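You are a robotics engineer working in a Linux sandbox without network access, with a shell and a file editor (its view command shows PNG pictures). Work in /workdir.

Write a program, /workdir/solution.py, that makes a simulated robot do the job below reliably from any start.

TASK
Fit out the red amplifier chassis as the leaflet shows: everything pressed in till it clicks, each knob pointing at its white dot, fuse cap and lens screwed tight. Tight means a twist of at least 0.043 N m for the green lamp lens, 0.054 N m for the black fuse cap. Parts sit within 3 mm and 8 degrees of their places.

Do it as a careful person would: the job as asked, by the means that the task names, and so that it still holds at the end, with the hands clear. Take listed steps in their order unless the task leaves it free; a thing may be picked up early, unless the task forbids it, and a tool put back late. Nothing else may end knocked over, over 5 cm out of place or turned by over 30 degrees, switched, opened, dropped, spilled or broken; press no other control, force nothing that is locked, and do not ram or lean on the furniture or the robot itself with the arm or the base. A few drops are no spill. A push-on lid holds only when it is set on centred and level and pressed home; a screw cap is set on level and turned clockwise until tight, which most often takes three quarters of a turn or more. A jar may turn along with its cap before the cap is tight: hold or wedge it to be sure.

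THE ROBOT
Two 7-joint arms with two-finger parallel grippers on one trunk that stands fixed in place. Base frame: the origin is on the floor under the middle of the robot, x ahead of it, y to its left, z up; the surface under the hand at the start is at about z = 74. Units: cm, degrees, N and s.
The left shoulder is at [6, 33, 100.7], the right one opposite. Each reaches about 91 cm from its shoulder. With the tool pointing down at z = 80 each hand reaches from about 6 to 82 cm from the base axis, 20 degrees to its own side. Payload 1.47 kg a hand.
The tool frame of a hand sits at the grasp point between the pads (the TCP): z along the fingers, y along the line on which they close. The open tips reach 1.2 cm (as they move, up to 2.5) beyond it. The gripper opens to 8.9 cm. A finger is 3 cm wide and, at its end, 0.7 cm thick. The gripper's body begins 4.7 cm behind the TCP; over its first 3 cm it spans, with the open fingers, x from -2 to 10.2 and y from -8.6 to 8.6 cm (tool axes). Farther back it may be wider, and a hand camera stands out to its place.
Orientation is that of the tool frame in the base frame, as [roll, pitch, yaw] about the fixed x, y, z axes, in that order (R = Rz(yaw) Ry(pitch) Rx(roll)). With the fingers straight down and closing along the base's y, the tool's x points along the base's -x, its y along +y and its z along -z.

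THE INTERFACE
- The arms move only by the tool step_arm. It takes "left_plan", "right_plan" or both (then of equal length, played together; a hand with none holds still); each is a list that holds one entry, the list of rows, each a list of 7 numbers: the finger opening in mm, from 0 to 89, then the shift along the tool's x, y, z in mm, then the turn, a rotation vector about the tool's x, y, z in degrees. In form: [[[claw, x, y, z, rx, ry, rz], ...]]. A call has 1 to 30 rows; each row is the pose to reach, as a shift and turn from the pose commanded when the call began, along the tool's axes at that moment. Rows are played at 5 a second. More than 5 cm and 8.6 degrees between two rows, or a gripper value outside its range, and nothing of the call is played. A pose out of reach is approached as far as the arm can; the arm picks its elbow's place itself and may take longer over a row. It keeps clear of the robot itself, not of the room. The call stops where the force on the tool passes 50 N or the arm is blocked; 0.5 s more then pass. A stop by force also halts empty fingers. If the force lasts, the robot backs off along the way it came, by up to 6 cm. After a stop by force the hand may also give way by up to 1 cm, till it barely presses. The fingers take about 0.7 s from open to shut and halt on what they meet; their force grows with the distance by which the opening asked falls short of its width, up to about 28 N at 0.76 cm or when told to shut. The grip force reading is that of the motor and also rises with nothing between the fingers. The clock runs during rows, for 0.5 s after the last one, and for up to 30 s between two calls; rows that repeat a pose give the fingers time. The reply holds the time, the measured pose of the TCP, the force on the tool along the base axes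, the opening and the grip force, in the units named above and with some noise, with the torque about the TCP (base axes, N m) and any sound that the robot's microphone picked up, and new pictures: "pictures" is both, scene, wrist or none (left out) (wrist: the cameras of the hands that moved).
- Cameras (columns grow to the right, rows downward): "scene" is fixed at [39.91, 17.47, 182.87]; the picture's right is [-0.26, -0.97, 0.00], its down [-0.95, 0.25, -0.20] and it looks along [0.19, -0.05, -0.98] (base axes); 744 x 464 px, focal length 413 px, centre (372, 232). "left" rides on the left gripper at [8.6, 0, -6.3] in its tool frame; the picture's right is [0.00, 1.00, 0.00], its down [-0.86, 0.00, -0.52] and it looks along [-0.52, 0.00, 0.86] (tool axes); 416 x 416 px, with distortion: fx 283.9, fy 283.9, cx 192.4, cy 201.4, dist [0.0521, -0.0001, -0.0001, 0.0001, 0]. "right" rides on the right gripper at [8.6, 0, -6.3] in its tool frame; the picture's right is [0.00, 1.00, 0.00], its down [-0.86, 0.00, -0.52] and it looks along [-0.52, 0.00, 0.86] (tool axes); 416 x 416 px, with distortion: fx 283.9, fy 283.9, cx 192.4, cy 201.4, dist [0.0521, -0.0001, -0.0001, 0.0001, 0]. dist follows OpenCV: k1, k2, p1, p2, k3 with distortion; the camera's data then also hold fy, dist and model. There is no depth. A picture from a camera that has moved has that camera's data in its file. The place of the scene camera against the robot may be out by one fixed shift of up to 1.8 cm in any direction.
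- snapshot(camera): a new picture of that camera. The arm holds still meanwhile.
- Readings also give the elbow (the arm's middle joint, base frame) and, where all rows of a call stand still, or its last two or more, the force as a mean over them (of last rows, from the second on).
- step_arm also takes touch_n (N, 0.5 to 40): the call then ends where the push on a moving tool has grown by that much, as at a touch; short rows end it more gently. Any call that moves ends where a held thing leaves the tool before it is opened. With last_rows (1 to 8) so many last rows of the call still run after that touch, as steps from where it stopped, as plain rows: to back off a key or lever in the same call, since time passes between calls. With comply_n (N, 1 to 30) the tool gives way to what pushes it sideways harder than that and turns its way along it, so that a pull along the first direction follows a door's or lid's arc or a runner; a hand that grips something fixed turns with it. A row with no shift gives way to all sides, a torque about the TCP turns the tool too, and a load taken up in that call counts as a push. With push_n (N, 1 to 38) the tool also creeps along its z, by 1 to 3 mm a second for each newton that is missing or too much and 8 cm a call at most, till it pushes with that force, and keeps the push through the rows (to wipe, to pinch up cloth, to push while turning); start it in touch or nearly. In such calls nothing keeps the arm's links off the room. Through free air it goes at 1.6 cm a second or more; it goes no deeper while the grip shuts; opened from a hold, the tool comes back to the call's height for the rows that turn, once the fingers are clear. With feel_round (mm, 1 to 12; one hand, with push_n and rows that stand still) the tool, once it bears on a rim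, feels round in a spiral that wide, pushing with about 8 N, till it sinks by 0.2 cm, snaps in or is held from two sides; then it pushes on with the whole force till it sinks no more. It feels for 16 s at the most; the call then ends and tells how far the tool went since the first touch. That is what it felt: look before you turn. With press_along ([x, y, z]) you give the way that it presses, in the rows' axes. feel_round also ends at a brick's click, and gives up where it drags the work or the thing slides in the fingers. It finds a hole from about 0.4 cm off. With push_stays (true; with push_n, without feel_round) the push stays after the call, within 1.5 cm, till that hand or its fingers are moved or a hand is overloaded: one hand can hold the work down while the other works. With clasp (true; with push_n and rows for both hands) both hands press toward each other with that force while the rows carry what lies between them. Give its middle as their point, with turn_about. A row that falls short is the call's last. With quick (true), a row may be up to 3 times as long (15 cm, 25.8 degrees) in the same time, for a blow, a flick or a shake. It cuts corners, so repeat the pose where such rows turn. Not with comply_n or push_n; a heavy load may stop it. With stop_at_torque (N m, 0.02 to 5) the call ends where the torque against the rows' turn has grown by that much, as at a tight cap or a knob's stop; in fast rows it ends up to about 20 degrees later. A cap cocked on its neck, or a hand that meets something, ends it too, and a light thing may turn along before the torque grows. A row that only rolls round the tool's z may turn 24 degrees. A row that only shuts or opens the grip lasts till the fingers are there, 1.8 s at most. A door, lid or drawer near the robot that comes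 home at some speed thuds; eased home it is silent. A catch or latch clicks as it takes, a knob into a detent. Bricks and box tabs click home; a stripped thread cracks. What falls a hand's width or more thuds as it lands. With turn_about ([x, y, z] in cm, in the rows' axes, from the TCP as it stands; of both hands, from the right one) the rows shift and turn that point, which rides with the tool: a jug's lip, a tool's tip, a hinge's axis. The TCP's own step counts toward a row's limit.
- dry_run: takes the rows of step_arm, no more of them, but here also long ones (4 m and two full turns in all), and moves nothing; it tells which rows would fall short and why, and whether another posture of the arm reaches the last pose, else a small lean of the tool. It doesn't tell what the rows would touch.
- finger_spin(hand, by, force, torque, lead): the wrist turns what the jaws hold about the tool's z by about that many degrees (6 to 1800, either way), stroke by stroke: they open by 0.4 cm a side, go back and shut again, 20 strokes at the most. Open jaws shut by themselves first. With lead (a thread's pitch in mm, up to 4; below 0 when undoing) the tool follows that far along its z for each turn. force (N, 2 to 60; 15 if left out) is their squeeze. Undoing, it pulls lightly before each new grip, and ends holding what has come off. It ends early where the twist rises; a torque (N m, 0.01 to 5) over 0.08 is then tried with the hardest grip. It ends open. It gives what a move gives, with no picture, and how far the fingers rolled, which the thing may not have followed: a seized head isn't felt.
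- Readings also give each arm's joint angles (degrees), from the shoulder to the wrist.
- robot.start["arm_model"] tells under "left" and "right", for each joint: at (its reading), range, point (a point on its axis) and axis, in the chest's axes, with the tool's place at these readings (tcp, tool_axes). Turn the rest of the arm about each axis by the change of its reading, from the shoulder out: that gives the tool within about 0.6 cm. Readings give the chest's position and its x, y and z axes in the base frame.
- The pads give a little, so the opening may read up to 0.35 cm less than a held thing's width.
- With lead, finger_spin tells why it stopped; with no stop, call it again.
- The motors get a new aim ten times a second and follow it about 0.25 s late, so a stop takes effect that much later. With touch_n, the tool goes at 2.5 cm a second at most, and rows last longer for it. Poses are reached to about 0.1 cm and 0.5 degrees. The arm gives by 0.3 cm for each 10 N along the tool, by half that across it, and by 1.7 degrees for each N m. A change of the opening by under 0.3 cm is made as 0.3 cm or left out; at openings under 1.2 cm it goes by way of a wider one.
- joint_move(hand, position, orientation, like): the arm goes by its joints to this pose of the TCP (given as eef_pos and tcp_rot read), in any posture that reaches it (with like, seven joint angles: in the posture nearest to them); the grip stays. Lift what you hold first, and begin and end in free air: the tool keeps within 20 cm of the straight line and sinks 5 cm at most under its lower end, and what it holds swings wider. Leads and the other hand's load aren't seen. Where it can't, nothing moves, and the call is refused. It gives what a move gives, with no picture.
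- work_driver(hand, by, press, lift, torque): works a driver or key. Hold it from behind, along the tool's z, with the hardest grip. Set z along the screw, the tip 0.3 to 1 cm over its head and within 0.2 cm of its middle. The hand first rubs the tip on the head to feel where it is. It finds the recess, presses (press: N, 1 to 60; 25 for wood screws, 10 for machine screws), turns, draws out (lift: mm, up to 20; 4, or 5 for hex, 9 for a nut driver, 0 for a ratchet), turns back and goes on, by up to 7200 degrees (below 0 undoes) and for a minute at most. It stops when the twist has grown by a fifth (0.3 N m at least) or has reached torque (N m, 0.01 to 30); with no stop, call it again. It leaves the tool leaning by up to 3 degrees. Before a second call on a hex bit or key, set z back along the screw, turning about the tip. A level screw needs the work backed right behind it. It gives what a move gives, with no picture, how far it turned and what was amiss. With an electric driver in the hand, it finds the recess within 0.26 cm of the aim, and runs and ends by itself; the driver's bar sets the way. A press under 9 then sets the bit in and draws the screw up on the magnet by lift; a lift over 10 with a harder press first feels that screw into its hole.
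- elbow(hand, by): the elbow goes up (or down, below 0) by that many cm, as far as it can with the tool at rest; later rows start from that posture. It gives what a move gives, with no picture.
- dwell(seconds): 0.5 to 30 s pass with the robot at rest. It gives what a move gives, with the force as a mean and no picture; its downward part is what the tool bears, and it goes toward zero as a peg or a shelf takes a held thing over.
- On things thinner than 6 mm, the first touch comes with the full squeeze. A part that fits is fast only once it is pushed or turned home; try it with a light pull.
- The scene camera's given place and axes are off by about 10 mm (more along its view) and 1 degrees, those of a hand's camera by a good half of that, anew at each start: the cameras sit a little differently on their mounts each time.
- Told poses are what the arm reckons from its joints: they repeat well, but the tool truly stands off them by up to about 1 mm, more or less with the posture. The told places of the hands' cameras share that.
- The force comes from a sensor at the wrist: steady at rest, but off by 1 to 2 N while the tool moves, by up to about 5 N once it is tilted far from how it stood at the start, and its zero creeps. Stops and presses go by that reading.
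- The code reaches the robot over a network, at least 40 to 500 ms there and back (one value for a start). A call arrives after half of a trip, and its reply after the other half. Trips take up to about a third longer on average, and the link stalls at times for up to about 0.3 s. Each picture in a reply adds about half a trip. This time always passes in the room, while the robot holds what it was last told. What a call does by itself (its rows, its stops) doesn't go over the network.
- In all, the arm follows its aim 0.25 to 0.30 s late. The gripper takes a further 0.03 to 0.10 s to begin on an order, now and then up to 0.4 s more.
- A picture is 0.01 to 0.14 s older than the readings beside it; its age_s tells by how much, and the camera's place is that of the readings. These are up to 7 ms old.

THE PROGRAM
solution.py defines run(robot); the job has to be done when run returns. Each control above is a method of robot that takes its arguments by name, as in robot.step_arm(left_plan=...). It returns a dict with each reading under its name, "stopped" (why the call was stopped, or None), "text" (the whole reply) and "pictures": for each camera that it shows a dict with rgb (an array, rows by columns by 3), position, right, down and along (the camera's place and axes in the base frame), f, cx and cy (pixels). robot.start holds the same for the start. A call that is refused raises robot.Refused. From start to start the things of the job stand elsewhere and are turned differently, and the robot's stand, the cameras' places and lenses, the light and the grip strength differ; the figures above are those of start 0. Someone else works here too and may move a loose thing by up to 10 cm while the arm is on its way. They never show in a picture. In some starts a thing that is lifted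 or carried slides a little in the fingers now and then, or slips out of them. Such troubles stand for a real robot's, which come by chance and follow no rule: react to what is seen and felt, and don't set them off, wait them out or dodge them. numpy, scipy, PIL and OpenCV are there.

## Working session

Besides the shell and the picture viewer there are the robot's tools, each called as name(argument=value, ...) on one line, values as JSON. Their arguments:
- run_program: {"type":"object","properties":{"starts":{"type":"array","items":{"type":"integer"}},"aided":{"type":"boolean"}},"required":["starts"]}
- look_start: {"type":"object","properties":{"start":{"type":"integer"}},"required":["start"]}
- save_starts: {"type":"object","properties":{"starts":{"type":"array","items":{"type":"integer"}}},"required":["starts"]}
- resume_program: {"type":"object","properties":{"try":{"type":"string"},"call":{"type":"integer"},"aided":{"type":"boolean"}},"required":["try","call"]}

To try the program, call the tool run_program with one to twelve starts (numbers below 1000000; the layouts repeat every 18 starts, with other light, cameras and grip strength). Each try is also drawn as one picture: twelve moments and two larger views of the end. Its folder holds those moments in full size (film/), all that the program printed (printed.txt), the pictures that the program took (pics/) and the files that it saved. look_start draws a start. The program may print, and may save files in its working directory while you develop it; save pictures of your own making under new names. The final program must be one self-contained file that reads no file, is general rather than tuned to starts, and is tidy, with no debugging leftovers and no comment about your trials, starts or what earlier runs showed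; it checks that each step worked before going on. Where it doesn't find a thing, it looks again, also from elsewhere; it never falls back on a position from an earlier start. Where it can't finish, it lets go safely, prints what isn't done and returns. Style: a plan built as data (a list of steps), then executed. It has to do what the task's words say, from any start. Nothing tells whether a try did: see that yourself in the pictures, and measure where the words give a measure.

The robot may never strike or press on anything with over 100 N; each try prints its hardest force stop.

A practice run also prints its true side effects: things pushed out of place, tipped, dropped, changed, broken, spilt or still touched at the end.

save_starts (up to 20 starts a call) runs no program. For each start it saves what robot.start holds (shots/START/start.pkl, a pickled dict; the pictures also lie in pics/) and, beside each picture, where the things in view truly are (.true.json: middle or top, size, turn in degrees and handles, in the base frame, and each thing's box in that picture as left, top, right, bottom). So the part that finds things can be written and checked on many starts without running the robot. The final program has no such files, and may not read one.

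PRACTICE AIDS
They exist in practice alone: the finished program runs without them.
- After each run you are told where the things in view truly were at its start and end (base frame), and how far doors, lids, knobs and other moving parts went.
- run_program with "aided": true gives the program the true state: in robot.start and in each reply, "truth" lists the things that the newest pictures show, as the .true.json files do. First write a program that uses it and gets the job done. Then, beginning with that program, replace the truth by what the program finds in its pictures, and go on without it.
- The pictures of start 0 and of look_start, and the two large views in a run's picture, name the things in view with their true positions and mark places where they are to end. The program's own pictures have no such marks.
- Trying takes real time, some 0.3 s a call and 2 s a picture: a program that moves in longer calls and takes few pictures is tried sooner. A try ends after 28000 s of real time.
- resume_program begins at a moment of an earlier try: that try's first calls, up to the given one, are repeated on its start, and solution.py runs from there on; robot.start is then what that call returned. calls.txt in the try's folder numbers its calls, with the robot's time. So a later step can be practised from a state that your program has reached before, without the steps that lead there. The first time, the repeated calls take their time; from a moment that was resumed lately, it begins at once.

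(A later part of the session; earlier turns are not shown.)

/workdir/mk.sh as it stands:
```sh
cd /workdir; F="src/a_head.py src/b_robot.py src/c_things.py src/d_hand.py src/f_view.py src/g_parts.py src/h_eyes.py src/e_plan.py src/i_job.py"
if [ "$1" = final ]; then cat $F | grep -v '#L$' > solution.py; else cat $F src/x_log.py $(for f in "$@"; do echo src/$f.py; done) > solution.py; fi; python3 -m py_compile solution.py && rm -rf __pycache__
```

```bash
cd /workdir && cat src/f_view.py src/g_parts.py
```

```text
# ---------------------------------------------------------------- pictures

def blur(image, sigma):
    return cv2.GaussianBlur(image, (0, 0), sigma)


def ramp(value, zero, one):
    return np.clip((value - zero) / (one - zero), 0, 1)


def sample(image, pixels):
    """The image's values at any array of pixel positions; zero outside."""
    count = pixels.size // 2
    grid = np.resize(pixels.astype(np.float32), (count // 1024 + 1, 1024, 2))
    values = cv2.remap(image, grid, None, cv2.INTER_LINEAR) / np.float32(255 if image.dtype == np.uint8 else 1)
    return values.reshape(-1, *image.shape[2:])[:count].reshape(pixels.shape[:-1] + image.shape[2:])


def packed(image):
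    """An image of values from 0 to 1, in bytes."""
    return (image * np.float32(255)).astype(np.uint8)


def ring(radius, count, z=0.0):
    angles = np.arange(count) * 2 * np.pi / count
    return np.c_[radius * np.cos(angles), radius * np.sin(angles), np.full(count, z)]


def lattice(*axes):
    return np.stack(np.meshgrid(*axes, indexing="ij"), -1).reshape(-1, len(axes)).astype(float)


def nudged(frame, changes, pivot=(0, 0, 0)):
    """The frame after each of these level moves (x, y, turn about the upright through its point pivot)."""
    changes = np.atleast_2d(changes)
    centre = apply(frame, pivot)
    moves = np.tile(np.eye(4), (len(changes), 1, 1))
    moves[:, :3, :3] = Rotation.from_rotvec(np.outer(changes[:, 2], Z), degrees=True).as_matrix()
    moves[:, :3, 3] = centre - moves[:, :3, :3] @ centre + changes * (1, 1, 0)
    return moves @ frame


def settle(score, frame, shift, spin, rounds, pivot=(0, 0, 0)):
    """Climbs to the best frame nearby, on a grid that is halved in each round."""
    steps = np.arange(-2, 3)
    grid = lattice(steps * shift, steps * shift, steps * spin if spin else [0])
    for n in range(rounds):
        frames = nudged(frame, grid / 2 ** n, pivot)
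        scores = score(frames)
        frame = frames[np.argmax(scores)]
    return frame, scores.max()


class View:
    """A picture of a hand's camera; mount is how that camera really sits against its told place."""

    def __init__(self, picture, mount):
        self.told = pose(picture["position"], np.c_[picture["right"], picture["down"], picture["along"]])
        self.camera = self.told @ mount
        self.focal, self.bulge = picture["f"], picture["dist"][0]
        self.centre = np.array([picture["cx"], picture["cy"]])
        self.logs = np.log(np.asarray(picture["rgb"], np.float32) + 12)
        tint = self.logs - self.logs[..., 1:2]
        grey = (np.abs(tint).max(2) < 0.2) & (self.logs[..., 1] > 4.3)
        self.logs -= np.median(tint[grey], 0) if grey.sum() > 2000 else 0
        red, green, blue = np.moveaxis(blur(self.logs, 0.8), 2, 0)
        self.red = ramp(red - green, 0.45, 0.75) * ramp(green - blue, 0.55, 0.35)
        self.wood = ramp(red - blue, 0.15, 0.3) * ramp(red - green, 0.6, 0.45) * ramp(green - blue, 0.05, 0.15)
        soft = blur(self.logs[..., 1], 1.2)
        xx, xy, yy = (cv2.Sobel(soft, -1, a, 2 - a, scale=0.25) for a in (2, 1, 0))
        self.specks = np.tanh(np.maximum(-(xx + yy) / 2 - np.hypot((xx - yy) / 2, xy), 0) / 0.04)

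    def project(self, points, camera=None):
        camera = (self.camera if camera is None else camera).astype(points.dtype)
        local = (points - camera[:3, 3]) @ camera[:3, :3]
        flat = local[..., :2] / np.maximum(local[..., 2:], 1e-3)
        spread = np.minimum(flat[..., :1] ** 2 + flat[..., 1:] ** 2, 4)
        return np.clip(flat * (1 + self.bulge * spread) * self.focal + self.centre.astype(points.dtype), -3000, 3000)

    def read(self, image, frames, points):
        """The image's values at these points of each frame."""
        return sample(image, self.project(carried(frames, points)))

    def trace(self, pixels, height):
        """The points at this height that the pixels show."""
        flat = seen = (np.asarray(pixels, float) - self.centre) / self.focal
        for _ in range(3):
            flat = seen / (1 + self.bulge * (flat ** 2).sum(-1, keepdims=True))
        rays = np.c_[flat, np.ones(len(flat))] @ self.camera[:3, :3].T
        return self.camera[:3, 3] + rays * (height - self.camera[2, 3]) / np.minimum(rays[:, 2:], -0.01)


# ---------------------------------------------------------------- finding the chassis and the rack

def chassis_pattern():
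    """Points of the chassis with their weights: plus where it is red, minus where it is not."""
    deck = lattice(np.linspace(-21.3, 21.3, 29), np.linspace(-9.3, 9.3, 13), [DECK])
    deck = deck[World(np.eye(4), np.eye(4)).bare_chassis().clearance(deck[:, None] + Z, np.zeros(1)) > 0.99]
    around = np.r_[lattice((-22.7, 22.7), np.linspace(-9, 9, 13), [DECK]), lattice(np.linspace(-21, 21, 29), (-10.7, 10.7), [DECK])]
    posts = [ring(1.2, 6, 7.1) + (*at, 0) for at in OCTALS] + [ring(0.7, 6, 6.7) + (x, VALVE_ROW, 0) for x in PREAMPS]
    posts += [lattice(np.linspace(10, 17.4, 6), (6.5, 8), [11]), lattice(np.linspace(-5, 0.4, 6), (6.5, 8), [9.8])]
    groups = [(deck, 1.0), (around, -0.3), (np.concatenate(posts), -0.7)]
    return np.concatenate([np.c_[points, np.full(len(points), weight / len(points))] for points, weight in groups])


def rack_pattern():
    """Points of the rack with their weights: plus where it is wood, minus where it is not."""
    (left, start, _), (right, end, _) = RACK
    top = lattice((left + 0.4, right - 0.4), np.linspace(start + 0.4, end - 0.4, 30), [RACK_TOP])
    ends = lattice(np.linspace(-1.4, 1.4, 6), (start + 0.4, end - 0.4), [RACK_TOP])
    around = lattice((left - 0.7, right + 0.7), np.linspace(start, end, 20), [RACK_TOP])
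    beyond = lattice(np.linspace(-1.4, 1.4, 6), (start - 0.7, end + 0.7), [RACK_TOP])
    holes = np.concatenate([ring(0.3, 4, RACK_TOP) + (0, y, 0) for kind in KINDS for y in kind.holes])
    groups = [(top, 0.85), (ends, 0.15), (around, -0.35), (beyond, -0.15), (holes, -0.5)]
    return np.concatenate([np.c_[points, np.full(len(points), weight / len(points))] for points, weight in groups])


def find_pattern(view, image, pattern, height, yaws):
    """The frame on the bench where the pattern fits the image's largest patches best, and how well."""
    count, _, stats, centres = cv2.connectedComponentsWithStats((blur(image, 2) > 0.3).astype(np.uint8))
    middle = np.r_[pattern[:, :2].mean(0), 0]
    best, soft = (None, 0.0), blur(image, 2.5)
    for n in 1 + np.argsort(-stats[1:count, cv2.CC_STAT_AREA])[:2]:
        at = view.trace([centres[n]], height + pattern[0, 2])[0]
        steps = np.arange(-12, 12.1, 1.5)
        frames = nudged(pose((*(at - middle)[:2], height)), lattice(steps, steps, yaws), middle)
        scores = view.read(soft, frames, pattern) @ pattern[:, 3]
        for k in np.argsort(-scores)[:6]:
            found = settle(lambda f: view.read(image, f, pattern) @ pattern[:, 3], frames[k], 0.6, 1.5, 4, middle)
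            best = max(best, found, key=lambda b: b[1])
    return best


def find_chassis(view, height):
    return find_pattern(view, view.red, chassis_pattern(), height, np.arange(0, 360, 6))


def find_rack(view, height):
    return find_pattern(view, view.wood, rack_pattern(), height, np.arange(-20, 21, 4))


DIAL = np.r_[[1.95 * level(90 + a) for a in np.linspace(-135, 135, 11) if a], [2.36 * Y]]
DOTS = np.concatenate([DIAL + (x, CONTROL_ROW, DECK) for x in SHAFTS])


def spot_dots(view, chassis, reach):
    """The dots of the dials that the view shows, and their pixels, with the chassis up to reach from this frame."""
    steps, soft = np.arange(-reach, reach + 0.01, 0.15), blur(view.specks, 1.3)
    frames = nudged(chassis, lattice(steps, steps, np.linspace(-1, 1, 5) * reach), DOTS.mean(0))
    deeper = np.linspace(-1.2, 1.2, 9) * reach if reach > 2 else (-0.35 * reach, 0, 0.35 * reach)
    frames = np.concatenate([pose(depth * view.camera[:3, 2]) @ frames for depth in deeper])
    best = frames[np.argmax(view.read(soft, frames, DOTS).sum(1))]
    neighbours = best @ [pose(pitch * X) for pitch in np.array([0, -1, 1]) * (SHAFTS[1] - SHAFTS[0])]
    here, *aside = view.read(soft, neighbours, DOTS).sum(1)
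    if max(aside) > 1.1 * here:
        return DOTS[:0], DOTS[:0, :2]
    expected = []
    for dial in np.split(DOTS, len(SHAFTS)):
        frame = settle(lambda f: view.read(view.specks, f, dial).sum(1), best, 0.1, 0, 3)[0]
        expected.append(view.project(apply(frame, dial)))
    expected = pixels = np.concatenate(expected)
    window = lattice(np.arange(-2, 2.1, 0.5), np.arange(-2, 2.1, 0.5))
    for _ in range(3):
        weights = sample(view.specks, pixels[:, None] + window) ** 2 + 1e-9
        pixels = pixels + weights @ window / weights.sum(1, keepdims=True)
    seen = (sample(view.specks, pixels) > 0.25) & (np.linalg.norm(pixels - expected, axis=1) < 1.5)
    seen &= np.repeat(seen.reshape(len(SHAFTS), -1).sum(1) >= 6, len(DIAL))
    return DOTS[seen], pixels[seen]


def fit_dots(views, chassis, mount, reach, calibrate=False):
    """The chassis's frame, and on request the camera's mount, that explain the dots best; None if too few show."""
    sights = [(view, *spot_dots(view, chassis, reach)) for view in views]
    sights = [sight for sight in sights if len(sight[1]) >= 16]
    if len(sights) < (5 if calibrate else 1):
        return None
    free = 1.0 if calibrate else 1e-4
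    spread = np.r_[50, 50, 50, 0.1 * free, np.full(6, free), np.full(3 * len(sights), 0.03)]

    def unpack(v):
        return shifted(nudged(chassis, v[:3])[0], v[3] * Z), mount @ pose(v[4:7], turn(v[7:10], 1))

    def misses(v):
        frame, seat = unpack(v)
        out = [(view.project(apply(frame, dots), shifted(view.told @ seat, slack)) - pixels).ravel()
               for (view, dots, pixels), slack in zip(sights, v[10:].reshape(-1, 3))]
        return np.concatenate(out)

    def costs(v):
        miss = misses(v * spread)
        return np.r_[np.sign(miss) * np.sqrt(np.log1p(miss ** 2)), v]

    v = least_squares(costs, np.zeros(len(spread))).x * spread
    return unpack(v) if np.median(np.abs(misses(v))) < 0.3 + reach / 2 else None


# ---------------------------------------------------------------- finding the parts

class Scan(View):
    """A view with its colours taken against the bench top, its edges, and what the hand hides."""

    def __init__(self, picture, mount, world, tool, spheres, on_chassis=False):
        super().__init__(picture, mount)
        rows, columns = self.red.shape
        pixels = lattice(np.arange(rows), np.arange(columns))[:, ::-1]
        ground = self.trace(pixels, world.bench[2, 3])
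        self.rays = (ground - self.camera[:3, 3]).reshape(rows, columns, 3).astype(np.float32)
        hand = np.zeros((rows, columns), np.uint8)
        centres = apply(tool, spheres[:, :3])
        for at, depth, radius in zip(self.project(centres), apply(inverse(self.camera), centres)[:, 2], spheres[:, 3]):
            if depth > 4:
                cv2.circle(hand, tuple(int(a) for a in at), int((radius + 0.35) * self.focal / depth), 1, -1)
        self.free = hand == 0
        self.free[:3] = self.free[-3:] = self.free[:, :3] = self.free[:, -3:] = False
        built = [(T, half + 0.25) for T, half in world.bare_chassis().boxes]
        built += [box((-w, -w, 0), (w, w, p.kind.length), p.frame) for p in world.parts if p.fitted for w in [p.kind.width / 2]]
        self.open = self.free if on_chassis else self.free & ~self.covers(Solids(built))
        x, y, _ = apply(inverse(world.bench), ground).T.reshape(3, rows, columns)
        bare = self.open & (x > BENCH[0][0]) & (x < 36) & (y > BENCH[0][1]) & (y < BENCH[1][1])
        self.tone = self.logs - self.backdrop(bare & ~self.covers(Solids([box(*RACK, world.bench)])))
        fine, broad = (np.array([cv2.Sobel(blur(self.logs, sigma), -1, 1 - n, n, scale=0.125) for n in (0, 1)]) for sigma in (0.9, 3.5))
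        steep, gentle = (np.sqrt((gradient ** 2).sum(0).mean(2)) + 1e-6 for gradient in (fine, broad))
        strength = np.maximum(steep - gentle, 0)
        dx, dy = fine * (strength / steep)[..., None]
        crest = cv2.dilate(strength, np.ones((3, 3), np.uint8))
        edges = np.dstack([(dx * dx - dy * dy).mean(2), (2 * dx * dy).mean(2)]) / (crest ** 2 + 0.011 ** 2)[..., None]
        slopes = np.dstack([dx.mean(2), dy.mean(2)]) / (crest + 0.008)[..., None]
        red, green, blue = np.moveaxis(blur(self.tone, 0.7), 2, 0)
        light, plain = (red + green + blue) / 3, ramp(np.abs(red - blue), 0.35, 0.2)
        paints = {"blue": ramp(blue - red, 0.45, 0.7), "orange": ramp(red - green, 0.35, 0.5) * ramp(green - blue, 0.2, 0.4),
                  "green": ramp(green - red, 0.2, 0.5) * ramp(green - blue, 0.1, 0.3),
                  "black": ramp(light, -0.25, -0.6) * plain, "dark": ramp(light, -0.08, -0.3) * plain,
                  "smoke": ramp(light, -0.08, -0.25) * ramp(light, -1.0, -0.7) * plain,
                  "bright": ramp(light, 0.0, 0.2) * plain, "dull": 1 - ramp(light, 0.0, 0.15) * plain,
                  "clear": np.maximum(ramp(light, -0.45, -0.2), 1 - plain),
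                  "metal": ramp(cv2.dilate(light, np.ones((9, 9), np.uint8)), 0.0, 0.25) * plain,
                  "pale": ramp(light, -0.5, -0.2) * plain, "line": ramp(blur(light, 2) - light, -0.02, 0.06),
                  "pins": ramp(blur(strength, 1.5), 0.008, 0.03) * plain}
        self.sharp = {name: packed(image) for name, image in paints.items()} | {"edge": edges, "slope": slopes}
        self.open = packed(self.open)
        del self.rays
        self.soft = {name: blur(image, 1.5) for name, image in self.sharp.items()}

    def marked(self, name, frames, rows, rough=False):
        """The values of a map at these marks of each frame, and how far each is in sight."""
        pixels = self.project(carried(frames, rows))
        values = sample((self.soft if rough else self.sharp)[name], pixels)
        if values.ndim == 3:
            u, v = np.moveaxis(unit(self.project(carried(frames, rows[:, :3] + 0.05 * rows[:, 6:])) - pixels + 1e-6), 2, 0)
            a, b = (v * v - u * u, -2 * u * v) if name == "edge" else (2 * u, 2 * v)
            values = a * values[..., 0] + b * values[..., 1]
        return values, sample(self.open, pixels)

    def covers(self, solids):
        """The pixels whose line of sight meets one of the solids."""
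        hit = np.zeros(self.red.shape, bool)
        for T, half in solids.boxes + [(T, np.array([r, r, h])) for T, r, h in solids.cylinders]:
            eye = apply(inverse(T), self.camera[:3, 3])
            slopes = 1 / (np.moveaxis(self.rays @ T[:3, :3].astype(np.float32), 2, 0) + 1e-9)
            ends = [[float(s * h - e) * slope for h, e, slope in zip(half, eye, slopes)] for s in (-1, 1)]
            hit |= np.maximum(np.minimum(*ends).max(0), 0) < np.maximum(*ends).min(0)
        return hit

    def backdrop(self, bare):
        """The colour that the empty bench top would have at each pixel."""
        logs, bare = self.logs[::4, ::4], bare[::4, ::4] & (np.ptp(self.logs[::4, ::4], axis=2) < 0.12)
        guess = np.full_like(logs, np.median(logs[bare]) if bare.sum() > 50 else 5.0)
        for sigma, below, above in ((20, 0.5, 0.3), (10, 0.25, 0.15), (6, 0.15, 0.1), (4, 0.12, 0.08)):
            step = (logs - guess).mean(2)
            weights = (bare & (step > -below) & (step < above)).astype(np.float32)[..., None]
            guess = (blur(logs * weights, sigma) + 0.03 * guess) / (blur(weights, sigma)[..., None] + 0.03)
        return cv2.resize(guess, self.red.shape[::-1])


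# What the round parts look like. Bands: paint, then height and radius of either end. Faces: paint, height, radius, way.
BANDS = {
    CAPACITOR: (("pins", 0, 0.9, 1.1, 0.9), ("black", 1.1, 1.55, 1.9, 1.55), ("blue", 1.9, 1.72, 7.3, 1.72)),
    RECTIFIER: (("pins", 0, 0.9, 1.1, 0.9), ("orange", 1.1, 1.65, 3.3, 1.65), ("smoke", 4.2, 0.75, 8.6, 0.75),
                ("dark", 9.6, 1.1, 10.3, 0.5)),
    OUTPUT: (("pins", 0, 0.9, 1.1, 0.9), ("black", 1.1, 1.6, 3.2, 1.6), ("smoke", 4.05, 0.72, 6.85, 0.72),
             ("dark", 7.55, 1.4, 8.45, 0.7)),
    PREAMP: (("pins", 0, 0.65, 0.8, 0.65), ("glass", 1.1, 1.07, 4.6, 1.07), ("smoke", 1.6, 0.48, 4.0, 0.48),
             ("dark", 4.75, 1.0, 5.5, 0.3)),
    CAN: (("metal", 0, 1.35, 6.2, 1.35),),
    FUSE: (("bright", 0, 0.32, 3.2, 0.32),),
    LENS: (("glass", 0, 1.0, 0.7, 1.0),),
    CAP: (("black", 0, 1.02, 2.4, 0.98),),
}
FACES = {
    CAPACITOR: (("pale", 7.3, 1.4, 1), ("glass", 7.3, 1.72, 1)), RECTIFIER: (("dark", 9.6, 1.1, 1),), OUTPUT: (("dark", 7.55, 1.4, 1),),
    PREAMP: (("dark", 4.75, 1.0, 1),), CAN: (("pale", 6.2, 1.35, 1), ("dark", 6.2, 0.55, 1), ("glass", 0, 1.3, -1)),
    FUSE: (("bright", 3.2, 0.32, 1),), LENS: (("green", 0.9, 0.8, 1), ("glass", 0.7, 1.0, 1)), CAP: (("dark", 2.4, 0.95, 1),),
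}
KEY_PAINT = {CAPACITOR: "blue", RECTIFIER: "smoke", OUTPUT: "smoke", PREAMP: "smoke", CAP: "black", CAN: "metal"}
BLADE = np.array([(-0.6, -1.27), (0.6, -1.27), (0.57, 0.25), (0.1, 1.8), (-0.1, 1.8), (-0.57, 0.25)])


def marks(kind):
    """Sample points of a part whose x faces the camera: by paint, rows of point, outward normal and tangent."""
    out = {"edge": np.zeros((0, 9))}

    def add(paint, points, normal, tangents=(0, 0, 0)):
        rows = np.concatenate(np.broadcast_arrays(np.array(points, float), normal, tangents), 1)
        out[paint] = np.r_[out.get(paint, np.zeros((0, 9))), rows].astype(np.float32)

    if kind is KNOB:
        corners = np.c_[BLADE, np.full(len(BLADE), kind.length)]
        for a, b in zip(corners, np.roll(corners, -1, 0)):
            count = int(np.linalg.norm(b - a) / 0.3) + 1
            add("edge", a + np.outer(np.arange(0.5, count) / count, b - a), Z, unit(b - a))
        add("bright", np.r_[lattice((-0.35, 0, 0.35), (-1, -0.6, -0.2), [2]), lattice((-0.3, 0.3), (0.2, 0.7), [2])], Z)
        add("line", lattice([0], (0.2, 0.5, 0.8, 1.1), [2]), Z)
        add("dull", np.r_[lattice((-0.4, 0.4), [-1.9], [2]), lattice((-1.2, 1.2), (-1.2, 1.2), [2]), [(0, 2.4, 2)]], Z)
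        return out
    front = np.array([level(a) for a in (-50, -17, 17, 50)])
    for paint, low, first, high, last in BANDS[kind]:
        count = int((high - low) / 0.7) + 2
        for share in np.arange(0.5, count) / count:
            z, radius = low + share * (high - low), first + share * (last - first)
            if paint != "glass":
                add(paint, front * radius * 0.85 + z * Z, X)
            if paint != "pins":
                add("edge", np.array([-Y, Y]) * radius + z * Z, X, unit([(0, s * (last - first), high - low) for s in (-1, 1)]))
            if paint in ("smoke", "black"):
                add("slope", np.array([-Y, Y]) * radius + z * Z, X, [-Y, Y])
        for z, radius in {"glass": (), "pins": (), "dark": ((low, first),)}.get(paint, ((low, first), (high, last))):
            add("edge", front * radius + z * Z, X, np.cross(Z, front))
    around = "dull" if kind in (CAN, FUSE) else "clear"
    add(around, lattice([0], np.array([-1, 1]) * (kind.width / 2 + 0.4), np.linspace(0.3, kind.length - 0.3, 4)), X)
    add(around, lattice([0], [0], (-1.1, -0.7, kind.length + 0.7, kind.length + 1.1)), X)
    for paint, z, radius, way in FACES[kind]:
        if paint != "glass":
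            add(paint, ring(0.7 * radius, 12, z), way * Z)
        add("edge", ring(radius, 12, z), way * Z, np.cross(Z, ring(1, 12)))
    return out


MARKS = {kind: marks(kind) for kind in KINDS}


def likeness(kind, frames, scans, rough=False):
    """How well each frame of a part of this kind matches the scans, from 0 to 1."""
    sums, best_shown = np.zeros((2, len(MARKS[kind]), len(frames))), np.zeros(len(frames))
    for scan in scans:
        shown = sample(scan.open, scan.project(carried(frames, kind.spheres))).mean(1)
        best_shown = np.maximum(best_shown, shown)
        some = np.flatnonzero(shown > 0.4)
        if not len(some):
            continue
        F = frames[some].astype(np.float32)
        eye = unit(scan.camera[:3, 3] - F[:, :3, 3] - F[:, :3, 2] * kind.length / 2)
        if kind is not KNOB:
            F[:, :3, 1] = unit(np.cross(F[:, :3, 2], eye) + 1e-6 * F[:, :3, 1])
            F[:, :3, 0] = np.cross(F[:, :3, 1], F[:, :3, 2])
        facing = (eye[:, None] @ F[:, :3, :3])[:, 0].astype(np.float32)
        for n, (paint, rows) in enumerate(MARKS[kind].items()):
            values, weights = scan.marked(paint, F, rows, rough)
            weights = weights * np.clip(facing @ rows[:, 3:6].T, 0, 1) * shown[some, None] ** 3
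            weights *= rows[:, 2] >= np.where(F[:, 2:3, 2] > 0.8, kind.pins, -9)
            sums[:, n, some] += (weights * values).sum(1), weights.sum(1)
    edge, seen = sums[:, 0]
    paint, shown = sums[:, 1:]
    weights = shown / (shown + 3) + 1e-6
    colour = np.exp((weights * np.log(0.05 + 0.95 * np.clip(paint / (shown + 1e-3), 0, 1))).sum(0) / weights.sum(0))
    return np.sqrt(np.maximum(edge / (seen + 3), 0) * colour * best_shown)


def candidates(kind, places, yaws):
    """Frames in which a loose part may rest with its middle over these places; with no yaws, those of a round one upright."""
    rests = [pose(R=turn(Z, yaw)) if kind is KNOB else lying(kind, np.zeros(3), yaw) for yaw in yaws if kind is not LENS]
    rests += [np.eye(4)] if kind not in (KNOB, FUSE) and not len(yaws) else []
    frames = np.tile(np.reshape(rests, (-1, 4, 4)), (len(places), 1, 1, 1))
    frames[..., :3, 3] += places[:, None]
    return frames.reshape(-1, 4, 4)


def polish(kind, frame, scans):
    """The best frame near this one, and its likeness."""
    spin = 0 if kind is not KNOB and frame[2, 2] > 0.8 else 20 / max(kind.length, 4)
    return settle(lambda f: likeness(kind, f, scans), frame, 0.16, spin, 4, (0, 0, kind.length / 2))


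def track(kind, frame, scans):
    """The best frame within about 2 cm of this one, and its likeness."""
    steps = np.arange(-2, 2.1, 0.4)
    spins = (0,) if kind is not KNOB and frame[2, 2] > 0.8 else np.arange(-24, 25, 8)
    frames = nudged(frame, lattice(steps, steps, spins), (0, 0, kind.length / 2))
    rough = frames[np.argmax(likeness(kind, frames, scans, True))]
    return max(polish(kind, frame, scans), polish(kind, rough, scans), key=lambda match: match[1])


def has_room(kind, frames, solids, overlap=0.35):
    """Whether a part in each of these frames keeps out of the solids."""
    return solids.clearance(carried(frames, kind.spheres), kind.spheres[:, 3]) > -overlap


def search(kind, world, scans, places, count):
    """The best matches for a loose part of this kind over these places and in the rack: (likeness, part)."""
    lifted = places + (kind.rest or (kind.length,))[0] * Z
    seen = np.array([sample(scan.open, scan.project(lifted)) for scan in scans])
    keyed = np.array([sample(scan.soft[KEY_PAINT.get(kind, "bright")], scan.project(lifted)) for scan in scans])
    keyed = (keyed * seen).sum(0) > 0.4 * seen.sum(0) + 0.1
    frames = np.r_[candidates(kind, places[keyed], np.arange(0, 360, 10)), candidates(kind, places, ())]
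    fixed = sum((part.solids() for part in world.parts), Solids([box(*RACK, world.bench)]) + world.bare_chassis())
    frames = frames[has_room(kind, frames, fixed, 0.5)]
    scores = np.concatenate([likeness(kind, chunk, scans, True) for chunk in np.array_split(frames, len(frames) // 4000 + 1)])
    middles, found = carried(frames, kind.length / 2 * Z[None])[:, 0], []
    while len(found) < count and len(frames) and scores.max() > 0.15:
        best = np.argmax(scores)
        frame, score = polish(kind, frames[best], scans)
        found.append((score * has_room(kind, frame[None], fixed)[0], Part(kind, frame)))
        alike = (frames[:, :3, 1:3] * frames[best, :3, 1:3]).sum(1)[:, 0 if kind is KNOB else 1] > 0.85
        scores[alike & (np.linalg.norm(middles - middles[best], axis=1) < 1.2)] = 0
    for hole in world.holes(kind):
        frame, score = polish(kind, hole, scans)
        found.append((score, Part(kind, frame)))
    return sorted(found, key=lambda match: -match[0])


# The likeness that a part mostly reaches where it really is: lying, and standing.
USUAL = {CAPACITOR: (0.62, 0.53), RECTIFIER: (0.5, 0.39), OUTPUT: (0.55, 0.39), PREAMP: (0.55, 0.42), CAN: (0.6, 0.61),
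         FUSE: (0.68, 0.58), LENS: (0.58, 0.58), CAP: (0.68, 0.66), KNOB: (0.75, 0.75)}
# The least likeness of a part that sits in its place on the chassis.
SEATED = {CAPACITOR: 0.25, RECTIFIER: 0.2, OUTPUT: 0.17, PREAMP: 0.2, CAN: 0.4, FUSE: 0.42, LENS: 0.4, CAP: 0.45, KNOB: 0.45}


BENCH_TOP = lattice(np.arange(BENCH[0][0], 36, 0.5), np.arange(BENCH[0][1], BENCH[1][1], 0.5), [0])
DECK_TOP = lattice(np.arange(-22, 22, 0.5), np.arange(-10, 10, 0.5), [DECK])


def find_parts(world, scans, places):
    """The loose parts over these places that explain the scans best, no more of a kind than the world lacks."""
    due = {kind: kind.count - sum(p.kind is kind for p in world.parts) for kind in KINDS}
    matches = [(score / USUAL[kind][int(part.stands)], part) for kind in KINDS if due[kind]
               for score, part in search(kind, world, scans, places, 3 * due[kind] + 5)]
    parts = []
    for belief, part in sorted(matches, key=lambda match: -match[0]):
        taken = sum((other.solids() for other in parts), Solids())
        if belief > 0.7 and due[part.kind] and has_room(part.kind, part.frame[None], taken, min(0.6, part.kind.width / 2))[0]:
            part.belief = belief  #L
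            due[part.kind] -= 1
            parts.append(part)
    log('   found', len(parts), 'weakest', [(p.kind.name, round(float(p.belief), 2), off(p)) for p in parts[-2:]])  #L
    return parts


def rim(centre, radius, count=16):
    """Edge marks round a level circle."""
    return np.c_[ring(radius, count) + centre, np.zeros((count, 3)), np.cross(Z, ring(1, count))]


def border(low, high, spacing=1.5):
    """Edge marks round the top of a box."""
    (a, b, _), (c, d, z) = low, high
    sides = [(lattice((a, c), np.arange(b + 0.5, d, spacing), [z]), Y), (lattice(np.arange(a + 0.5, c, 0.5), (b, d), [z]), X)]
    return np.concatenate([np.c_[points, 0 * points, 0 * points + way] for points, way in sides])


RACK_EDGES = np.concatenate([border(*RACK)] + [rim((0, y, RACK_TOP), kind.outline[0][1] + 0.11, 12)
                                               for kind in KINDS if kind is not FUSE for y in kind.holes])


def fit_edges(edges, frame, scans, reach):
    """The frame nearby where these edge marks lie best on the scans' edges."""
    def score(frames, rough):
        return sum(np.prod(scan.marked("edge", frames, edges, rough), 0).sum(1) for scan in scans)

    middle = edges[:, :3].mean(0)
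    frame = settle(lambda f: score(f, True), frame, reach / 3, reach / 2, 2, middle)[0]
    return settle(lambda f: score(f, False), frame, 0.06, 0.15, 3, middle)[0]


def closed_end(scan, centre, outward):
    """Above zero where a can's end at this place shows the small hole of its top, below zero where it is open."""
    frames = along(centre, outward) @ [pose(d) for d in lattice((-0.1, 0, 0.1), (-0.15, 0, 0.15), np.linspace(-0.6, 0.6, 13))]
    hole, lid, bore, wall = (scan.read(scan.tone.mean(2), frames, ring(radius, 16)) for radius in (0.4, 0.7, 1.0, 1.3))
    return np.quantile(lid - hole, 0.45, 1).max() - np.quantile(wall - bore, 0.45, 1).max() + 0.05
```

```bash
cd /workdir && sh mk.sh && wc -l solution.py && cat common.py w1.py pv.py lv.py && ls runs | tail -20 && nproc
```

```text
2149 solution.py
import os,sys,pickle,json,time,glob
for f in ('a_head','b_robot','c_things','f_view','g_parts'):
    if os.path.exists(f'/workdir/src/{f}.py'): exec(compile(open(f'/workdir/src/{f}.py').read(),f'/workdir/src/{f}.py','exec'))
from m import mont
log=lambda *a:None; off=lambda p:0
from PIL import Image
np.set_printoptions(precision=2,suppress=True,linewidth=170)
STARTS=(18,19,20,21,23,24,25,26,27,34)
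def save(im,n='m'): Image.fromarray(np.clip(im,0,255).astype(np.uint8)).save(f'/workdir/pics/{n}.png')
NAMES={'capacitor':CAPACITOR,'rectifier':RECTIFIER,'output':OUTPUT,'preamp':PREAMP,'shielding':CAN,'cartridge':FUSE,'lens':LENS,'fuse cap':CAP,'knob':KNOB}
def kindof(x): return next((v for n,v in NAMES.items() if n in x['name']),None)
def alltruth(L):
    out=[]
    for e in L[::-1]:
        for x in e['truth'] or []:
            if kindof(x) and not any(o['name']==x['name'] and np.linalg.norm(np.subtract(o['centre'],x['centre']))<1 for o in out): out.append(x)
    return out
def load(s):
    L=pickle.load(open(f'runs/018_start{s}/log.pkl','rb')); M,C,B=pickle.load(open('cal.pkl','rb'))[s]
    if s==20: M=pose((0.25,0.2,0.1),turn((0.26,0.6,0),1)); C=pose((84.6,14.7,74),turn(Z,100)); B[2,3]=74
    W=World(B,C); sv=[e for e in L if e['tag']=='survey']
    return L,W,[Scan(e['pic'],M,W,e['pose'],hand_spheres(e['gap'])) for e in sv],alltruth(L)
def loadrun(run):
    return pickle.load(open(glob.glob(f'/workdir/runs/{run}')[0]+'/log.pkl','rb'))
def scanof(e,on=False):
    W=World(*e['world'][:2]); W.parts=[Part(KINDS[k],f,ft) for k,f,ft in e['world'][2]]
    return Scan(dict(e['pic'],rgb=cv2.imdecode(e['png'],1)),e['mount'],W,e['pose'],np.r_[hand_spheres(e['gap']),e['load']],on),W
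from mock2 import *
exec(open('src/h_eyes.py').read())
def mk(run,i,s):
    e=loadrun(run)[i]; r=R(); r.start=pickle.load(open(f'shots/{s}/start.pkl','rb')); rd=dict(r.start)
    h,o=Hand(r,'left',rd),Hand(r,'right',rd); h.other,o.other=o,h
    T=pose((22,-30,108),pointing(20)); q,ok=o.arm.solve(o.arm.seeds(T),T,60); rd['right_joint angles']=q[ok][np.argmin(np.abs(q[ok]-o.joints).sum(1))]
    W=World(*e['world'][:2]); W.parts=[Part(KINDS[k],f,ft) for k,f,ft in e['world'][2]]; return h,W,e,rd
if __name__=='__main__':
  for run,i in (('026_start14',64),('026_start14',85),('026_start14',128),('026_start12',82),('026_start12',84),('026_start11',67)):
    h,W,e,rd=mk(run,i,0); T=e['pose']; S=np.r_[h.arm.seeds(T),np.random.default_rng(0).uniform(h.arm.low,h.arm.high,(300,7))]
    q,ok=h.arm.solve(S,T,80); q=q[ok]; c=h.arm.spheres(q)[0]; gap=W.bench[1,3]+57.1-(c[...,1]+ARM_SPHERES[:,4]); 
    print(run,i,T[:3,3],T[:3,2],T[:3,0],'wall',(W.bench[1,3]+57.1).round(1),'best gap',gap.min(1).max().round(1),'sphere',gap[np.argmax(gap.min(1))].argmin(),q[np.argmax(gap.min(1))].round(0))
import sys,pickle,glob
from m import *
# pv.py cols scale run:idx,idx run:idx ...
ims=[]
for a in sys.argv[3:]:
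    r,idx=a.split(':'); L=pickle.load(open(glob.glob(f'runs/{r}')[0]+'/log.pkl','rb'))
    for i in eval(f'[{idx}]'):
        im=cv2.imdecode(L[i]['png'],1); cv2.putText(im,f"{r[-8:]} {i}",(3,18),0,0.7,(255,255,0),2); ims.append(im)
mont(ims,int(sys.argv[1]),'/workdir/pics/m.png',float(sys.argv[2]))
import sys,re,glob
f=glob.glob(f'runs/{sys.argv[1]}')[0]+'/log.txt'; L=open(f).read().split('\n')
a=next((i for i,l in enumerate(L) if re.search(sys.argv[2],l)),0) if len(sys.argv)>2 else 0
n=int(sys.argv[3]) if len(sys.argv)>3 else 999; skip=sys.argv[4] if len(sys.argv)>4 else 'confirm|last look|  chassis|grip short|held|can ends|push|twist|inspect'
out=[]
for l in L[a:]:
    if re.search(skip,l): continue
    l=re.sub(r' t [\d.]+ \[[^]]*\]','',l); l=re.sub(r'T \[[^]]*\]','',l); l=re.sub(r'the force on the tool changed.*','TOUCH',l); l=re.sub(r'the force on the tool passed.*','50N',l); l=re.sub('it sank.*','SANK',l); l=re.sub('the torque.*','TQ',l)
    l=re.sub(r'F \[([^]]*)\]',lambda m:'F'+','.join(str(round(float(x))) for x in m.group(1).split(',')),l); l=re.sub(r' +',' ',l).replace('[ ','[').replace(' ]',']').strip()[:150]; l=re.sub(r'(?<![\d.])0\.','.',l)
    l=re.sub(r'gap (\S+) \S+',r'g\1',l); l=re.sub(r' real \d+s','',l)
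    if l.startswith(('==','TROUBLE')) or not out: out.append(l)
    else: out[-1]+=' | '+l
print('\n'.join(out[:n]))
025_start4
025_start7
026_start11
026_start12
026_start13
026_start14
026_start15
026_start16
026_start17
026_start2
027_start14
028_start36
028_start37
028_start38
028_start40
028_start43
028_start48
028_start50
028_start52
029_start36
2
```

run_program(starts=[56,61,55,70,54,68], aided=true)

```text
start 56: the program ran to its end; ended at 1488 s after 747 calls; force stops 0; side effects: none; picture: runs/030_start56/film.png
truly, at the start (base frame, cm): red amplifier chassis middle [84.6, 14.7, 79.5], turned 100.0 degrees; white cartridge fuse middle [62.5, -8.0, 75.6], turned -90.0 degrees; small preamp valve middle [66.2, 35.1, 75.0], turned -19.0 degrees; silver shielding can middle [55.4, 42.9, 75.3], turned -63.0 degrees; small preamp valve middle [55.8, 12.8, 75.0], turned -55.0 degrees; silver shielding can middle [53.9, 33.3, 75.3], turned -143.0 degrees; small preamp valve middle [63.8, 39.8, 75.0], turned -116.0 degrees; silver shielding can middle [55.8, 26.7, 77.1], turned -90.0 degrees; black-based output valve middle [62.5, 17.0, 78.8], turned -90.0 degrees; black-based output valve middle [67.0, 12.1, 75.6], turned -96.0 degrees; tan-based rectifier valve middle [62.5, 3.8, 79.7], turned -90.0 degrees; blue filter capacitor middle [71.9, -14.6, 75.7], turned 156.0 degrees; cream pointer knob middle [54.2, 20.4, 75.0], turned 2.0 degrees; cream pointer knob middle [54.1, 15.9, 75.0], turned -92.0 degrees; cream pointer knob middle [51.9, 10.4, 75.0], turned 173.0 degrees; cream pointer knob middle [55.9, 5.0, 75.0], turned -64.0 degrees
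truly, at the end (base frame, cm): red amplifier chassis middle [75.7, 20.5, 79.5], turned 89.0 degrees; small preamp valve middle [62.5, 23.1, 77.7], turned -5.0 degrees; black-based output valve middle [62.5, 17.0, 78.8], turned -90.0 degrees; black-based output valve middle [62.5, 10.4, 78.8], turned 172.0 degrees; tan-based rectifier valve middle [62.5, 3.8, 79.7], turned -90.0 degrees; blue filter capacitor middle [82.1, -16.5, 75.8], turned 92.0 degrees; cream pointer knob middle [54.2, 20.4, 75.0], turned 2.0 degrees; cream pointer knob middle [54.1, 15.9, 75.0], turned -92.0 degrees; cream pointer knob middle [51.9, 10.4, 75.0], turned 173.0 degrees; cream pointer knob middle [55.9, 5.0, 75.0], turned -64.0 degrees; cream pointer knob middle [53.9, -4.6, 75.0], turned 179.0 degrees; green lamp lens middle [61.4, -16.3, 74.8], turned 52.0 degrees; black fuse cap middle [56.6, -17.4, 75.2], turned -123.0 degrees; amplifier leaflet middle [114.6, 14.2, 87.3], turned -88.0 degrees
Stopped: the hand has no way to the filter capacitor. Not done: filter capacitor, rectifier valve, output valve 1, output valve 2, preamp valve 1, preamp valve 2, preamp valve 3, shielding can 1, shielding can 2, shielding can 3, fuse, lamp lens, fuse cap, knob 1, knob 2, knob 3, knob 4, knob 5.

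start 61: the program ran to its end; ended at 2783 s after 1860 calls; force stops 0; side effects: none; picture: runs/030_start61/film.png
truly, at the start (base frame, cm): red amplifier chassis middle [80.1, 15.7, 79.5], turned 84.0 degrees; white cartridge fuse middle [57.5, -3.0, 75.6], turned -90.0 degrees; small preamp valve middle [55.2, 42.1, 75.0], turned 128.0 degrees; silver shielding can middle [54.4, 47.9, 75.3], turned 95.0 degrees; small preamp valve middle [49.7, 48.7, 75.0], turned -142.0 degrees; silver shielding can middle [59.0, 49.2, 75.3], turned 141.0 degrees; small preamp valve middle [60.9, 38.2, 75.0], turned -88.0 degrees; silver shielding can middle [48.9, 32.9, 75.3], turned 53.0 degrees; black-based output valve middle [52.6, -1.1, 75.5], turned -176.0 degrees; black-based output valve middle [49.1, 40.6, 75.6], turned 160.0 degrees; tan-based rectifier valve middle [57.5, 8.8, 79.7], turned -90.0 degrees; blue filter capacitor middle [60.5, -8.4, 75.7], turned -38.0 degrees; cream pointer knob middle [51.1, 26.6, 75.0], turned -83.0 degrees; cream pointer knob middle [49.7, 20.6, 75.0], turned -106.0 degrees; cream pointer knob middle [49.9, 15.4, 75.0], turned -86.0 degrees; cream pointer knob middle [51.5, 11.4, 75.0], turned -71.0 degrees
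truly, at the end (base frame, cm): red amplifier chassis middle [74.9, 16.6, 79.5], turned 78.0 degrees; small preamp valve middle [73.3, 11.2, 82.9], turned 142.0 degrees; silver shielding can middle [71.9, 5.2, 83.1], turned 158.0 degrees; silver shielding can middle [73.2, 11.2, 83.1], turned 164.0 degrees; silver shielding can middle [70.6, -0.9, 83.1], turned 152.0 degrees; black-based output valve middle [74.9, 18.7, 84.3], turned -178.0 degrees; black-based output valve middle [76.5, 26.0, 84.3], turned -161.0 degrees; tan-based rectifier valve middle [78.2, 33.8, 85.2], turned -64.0 degrees; blue filter capacitor middle [64.8, 1.9, 83.7], turned 168.0 degrees; cream pointer knob middle [79.4, 8.1, 81.1], turned 77.0 degrees; cream pointer knob middle [80.6, 13.6, 81.1], turned 77.0 degrees; cream pointer knob middle [81.8, 19.1, 81.1], turned 77.0 degrees; cream pointer knob middle [78.2, 2.7, 81.1], turned 76.0 degrees; cream pointer knob middle [77.0, -2.8, 81.1], turned 77.0 degrees; green lamp lens middle [83.6, 26.0, 81.0], turned -32.0 degrees; black fuse cap middle [85.0, 32.3, 82.2], turned 63.0 degrees

start 55: the program ran to its end; ended at 3205 s after 1733 calls; force stops 0; side effects: none; picture: runs/030_start55/film.png
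truly, at the start (base frame, cm): red amplifier chassis middle [72.0, 21.9, 79.5], turned 88.0 degrees; white cartridge fuse middle [52.5, -3.0, 75.6], turned -90.0 degrees; small preamp valve middle [52.5, 48.6, 75.0], turned 93.0 degrees; silver shielding can middle [47.6, 48.6, 75.3], turned 37.0 degrees; small preamp valve middle [56.2, 35.9, 75.0], turned 77.0 degrees; silver shielding can middle [50.2, 42.5, 75.3], turned -179.0 degrees; small preamp valve middle [42.7, 44.4, 75.0], turned -145.0 degrees; silver shielding can middle [45.2, 33.3, 75.3], turned 10.0 degrees; black-based output valve middle [52.5, 22.0, 78.8], turned -90.0 degrees; black-based output valve middle [52.5, 15.4, 78.8], turned -90.0 degrees; tan-based rectifier valve middle [64.3, -11.5, 75.8], turned -111.0 degrees; blue filter capacitor middle [45.2, -14.5, 75.7], turned 75.0 degrees; cream pointer knob middle [45.6, 26.6, 75.0], turned -74.0 degrees; cream pointer knob middle [46.0, 21.1, 75.0], turned -23.0 degrees; cream pointer knob middle [43.2, 15.5, 75.0], turned -84.0 degrees; cream pointer knob middle [46.8, 10.6, 75.0], turned -64.0 degrees
truly, at the end (base frame, cm): red amplifier chassis middle [72.0, 21.9, 79.5], turned 88.0 degrees; silver shielding can middle [70.9, 3.9, 83.1], turned 78.0 degrees; small preamp valve middle [71.3, 16.3, 82.8], turned 172.0 degrees; silver shielding can middle [71.3, 16.3, 83.1], turned 175.0 degrees; silver shielding can middle [71.1, 10.1, 83.1], turned 161.0 degrees; black-based output valve middle [71.7, 31.4, 84.3], turned -63.0 degrees; black-based output valve middle [71.5, 23.9, 84.3], turned -78.0 degrees; tan-based rectifier valve middle [71.9, 39.4, 85.2], turned 170.0 degrees; blue filter capacitor middle [64.7, 5.6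, 83.6], turned 149.0 degrees; cream pointer knob middle [77.9, 14.4, 81.1], turned 88.0 degrees; cream pointer knob middle [77.7, 8.8, 81.1], turned 88.0 degrees; cream pointer knob middle [78.2, 25.6, 81.1], turned 89.0 degrees; cream pointer knob middle [78.1, 20.0, 81.1], turned 89.0 degrees; cream pointer knob middle [77.6, 3.2, 81.1], turned 88.0 degrees; green lamp lens middle [78.7, 32.7, 81.0], turned -141.0 degrees; black fuse cap middle [78.8, 39.2, 82.2], turned 161.0 degrees

start 70: the program ran to its end; ended at 2891 s after 1950 calls; force stops 0; side effects: none; picture: runs/030_start70/film.png
truly, at the start (base frame, cm): red amplifier chassis middle [82.6, 21.8, 79.5], turned 92.0 degrees; white cartridge fuse middle [57.5, 2.0, 75.6], turned -90.0 degrees; small preamp valve middle [53.9, 44.9, 75.0], turned 79.0 degrees; silver shielding can middle [47.5, 46.1, 75.3], turned -125.0 degrees; small preamp valve middle [54.1, 40.3, 76.8], turned -59.0 degrees; silver shielding can middle [66.9, 43.7, 75.3], turned -73.0 degrees; small preamp valve middle [48.1, 35.8, 75.0], turned 144.0 degrees; silver shielding can middle [54.0, 53.4, 75.3], turned 173.0 degrees; black-based output valve middle [61.7, 13.1, 75.5], turned 165.0 degrees; black-based output valve middle [57.5, 20.4, 78.8], turned -90.0 degrees; tan-based rectifier valve middle [65.6, -1.7, 75.8], turned 175.0 degrees; blue filter capacitor middle [52.8, -3.8, 75.7], turned 165.0 degrees; cream pointer knob middle [51.0, 30.6, 75.0], turned -69.0 degrees; cream pointer knob middle [48.9, 26.1, 75.0], turned -112.0 degrees; cream pointer knob middle [49.2, 21.5, 75.0], turned -82.0 degrees; cream pointer knob middle [53.0, 16.1, 75.0], turned 156.0 degrees
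truly, at the end (base frame, cm): red amplifier chassis middle [75.3, 21.8, 79.5], turned 82.0 degrees; small preamp valve middle [74.0, 16.4, 82.9], turned -174.0 degrees; silver shielding can middle [74.0, 16.4, 83.1], turned 154.0 degrees; silver shielding can middle [72.2, 4.1, 83.1], turned -116.0 degrees; silver shielding can middle [73.1, 10.2, 83.1], turned 87.0 degrees; black-based output valve middle [75.1, 23.9, 84.3], turned 140.0 degrees; black-based output valve middle [76.1, 31.3, 84.3], turned -77.0 degrees; tan-based rectifier valve middle [77.3, 39.2, 85.2], turned 169.0 degrees; blue filter capacitor middle [66.1, 6.5, 83.6], turned -169.0 degrees; cream pointer knob middle [78.7, 2.6, 81.1], turned 81.0 degrees; cream pointer knob middle [81.1, 19.3, 81.1], turned 81.0 degrees; cream pointer knob middle [81.9, 24.8, 81.1], turned 82.0 degrees; cream pointer knob middle [79.5, 8.2, 81.1], turned 82.0 degrees; cream pointer knob middle [80.3, 13.7, 81.1], turned 81.0 degrees; green lamp lens middle [83.2, 31.8, 81.0], turned 42.0 degrees; black fuse cap middle [84.1, 38.2, 82.2], turned 155.0 degrees

start 54: the program ran to its end; ended at 2417 s after 1647 calls; force stops 0; side effects: none; picture: runs/030_start54/film.png
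truly, at the start (base frame, cm): red amplifier chassis middle [75.2, 15.7, 79.5], turned -95.0 degrees; white cartridge fuse middle [52.5, -8.0, 75.6], turned -90.0 degrees; small preamp valve middle [63.6, 14.7, 75.0], turned -90.0 degrees; silver shielding can middle [50.0, 42.4, 75.3], turned 128.0 degrees; small preamp valve middle [44.4, 27.0, 75.0], turned -178.0 degrees; silver shielding can middle [42.4, 21.0, 75.3], turned -83.0 degrees; small preamp valve middle [45.4, 44.9, 75.0], turned -167.0 degrees; silver shielding can middle [57.3, 39.9, 75.3], turned 111.0 degrees; black-based output valve middle [52.5, 17.0, 78.8], turned -90.0 degrees; black-based output valve middle [46.9, -8.9, 75.5], turned 138.0 degrees; tan-based rectifier valve middle [60.1, -15.2, 75.8], turned -113.0 degrees; blue filter capacitor middle [52.5, -2.8, 78.1], turned -90.0 degrees; cream pointer knob middle [46.8, 22.4, 75.0], turned -161.0 degrees; cream pointer knob middle [45.8, 14.8, 75.0], turned -97.0 degrees; cream pointer knob middle [45.0, 10.2, 75.0], turned -77.0 degrees; cream pointer knob middle [45.1, 5.4, 75.0], turned -72.0 degrees
truly, at the end (base frame, cm): red amplifier chassis middle [75.2, 15.7, 79.5], turned -95.0 degrees; small preamp valve middle [76.2, 21.3, 82.8], turned -171.0 degrees; silver shielding can middle [76.8, 27.5, 83.1], turned 161.0 degrees; silver shielding can middle [77.3, 33.6, 83.1], turned 172.0 degrees; silver shielding can middle [76.2, 21.3, 83.1], turned -173.0 degrees; black-based output valve middle [74.9, 6.2, 84.3], turned -93.0 degrees; black-based output valve middle [75.5, 13.7, 84.3], turned 156.0 degrees; tan-based rectifier valve middle [74.2, -1.7, 85.2], turned 138.0 degrees; blue filter capacitor middle [83.5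, 31.6, 83.7], turned -52.0 degrees; cream pointer knob middle [70.2, 29.1, 81.1], turned -95.0 degrees; cream pointer knob middle [69.7, 23.6, 81.1], turned -95.0 degrees; cream pointer knob middle [69.2, 18.0, 81.1], turned -95.0 degrees; cream pointer knob middle [68.7, 12.4, 81.1], turned -95.0 degrees; cream pointer knob middle [70.7, 34.7, 81.1], turned -95.0 degrees; green lamp lens middle [67.9, 5.4, 81.0], turned -167.0 degrees; black fuse cap middle [67.3, -1.1, 82.2], turned 85.0 degrees

start 68: the program ran to its end; ended at 2329 s after 1435 calls; force stops 0; side effects: none; picture: runs/030_start68/film.png
truly, at the start (base frame, cm): red amplifier chassis middle [71.9, 16.7, 79.5], turned -89.0 degrees; white cartridge fuse middle [52.5, -8.0, 75.6], turned -90.0 degrees; small preamp valve middle [41.7, 26.2, 75.0], turned 58.0 degrees; silver shielding can middle [55.8, 40.6, 75.3], turned -81.0 degrees; small preamp valve middle [40.8, 33.2, 75.0], turned -149.0 degrees; silver shielding can middle [48.7, 36.0, 75.3], turned -111.0 degrees; small preamp valve middle [41.4, 44.6, 75.0], turned 116.0 degrees; silver shielding can middle [42.1, 38.9, 75.3], turned 146.0 degrees; black-based output valve middle [52.5, 17.0, 78.8], turned -90.0 degrees; black-based output valve middle [52.5, 10.4, 78.8], turned -90.0 degrees; tan-based rectifier valve middle [52.5, 3.8, 79.7], turned -90.0 degrees; blue filter capacitor middle [65.6, -14.6, 75.7], turned -155.0 degrees; cream pointer knob middle [43.8, 20.7, 75.0], turned -59.0 degrees; cream pointer knob middle [43.8, 15.0, 75.0], turned -98.0 degrees; cream pointer knob middle [44.7, 10.9, 75.0], turned -83.0 degrees; cream pointer knob middle [45.4, 4.9, 75.0], turned 175.0 degrees
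truly, at the end (base frame, cm): red amplifier chassis middle [71.9, 16.7, 79.5], turned -89.0 degrees; small preamp valve middle [72.2, 34.7, 82.9], turned -179.0 degrees; silver shielding can middle [72.2, 28.5, 83.1], turned 174.0 degrees; small preamp valve middle [72.2, 28.5, 82.8], turned -169.0 degrees; silver shielding can middle [72.3, 22.3, 83.1], turned -169.0 degrees; small preamp valve middle [72.4, 22.3, 82.9], turned 163.0 degrees; silver shielding can middle [72.1, 34.7, 83.1], turned -177.0 degrees; black-based output valve middle [72.6, 7.2, 84.3], turned -92.0 degrees; black-based output valve middle [72.5, 14.7, 84.3], turned -79.0 degrees; tan-based rectifier valve middle [72.7, -0.8, 85.2], turned -85.0 degrees; blue filter capacitor middle [78.5, 33.3, 83.7], turned -164.0 degrees; cream pointer knob middle [65.7, 23.9, 81.1], turned -90.0 degrees; cream pointer knob middle [65.8, 18.3, 81.1], turned -89.0 degrees; cream pointer knob middle [65.6, 29.5, 81.1], turned -89.0 degrees; cream pointer knob middle [65.5, 35.1, 81.1], turned -89.0 degrees; cream pointer knob middle [65.9, 12.7, 81.1], turned -89.0 degrees
```

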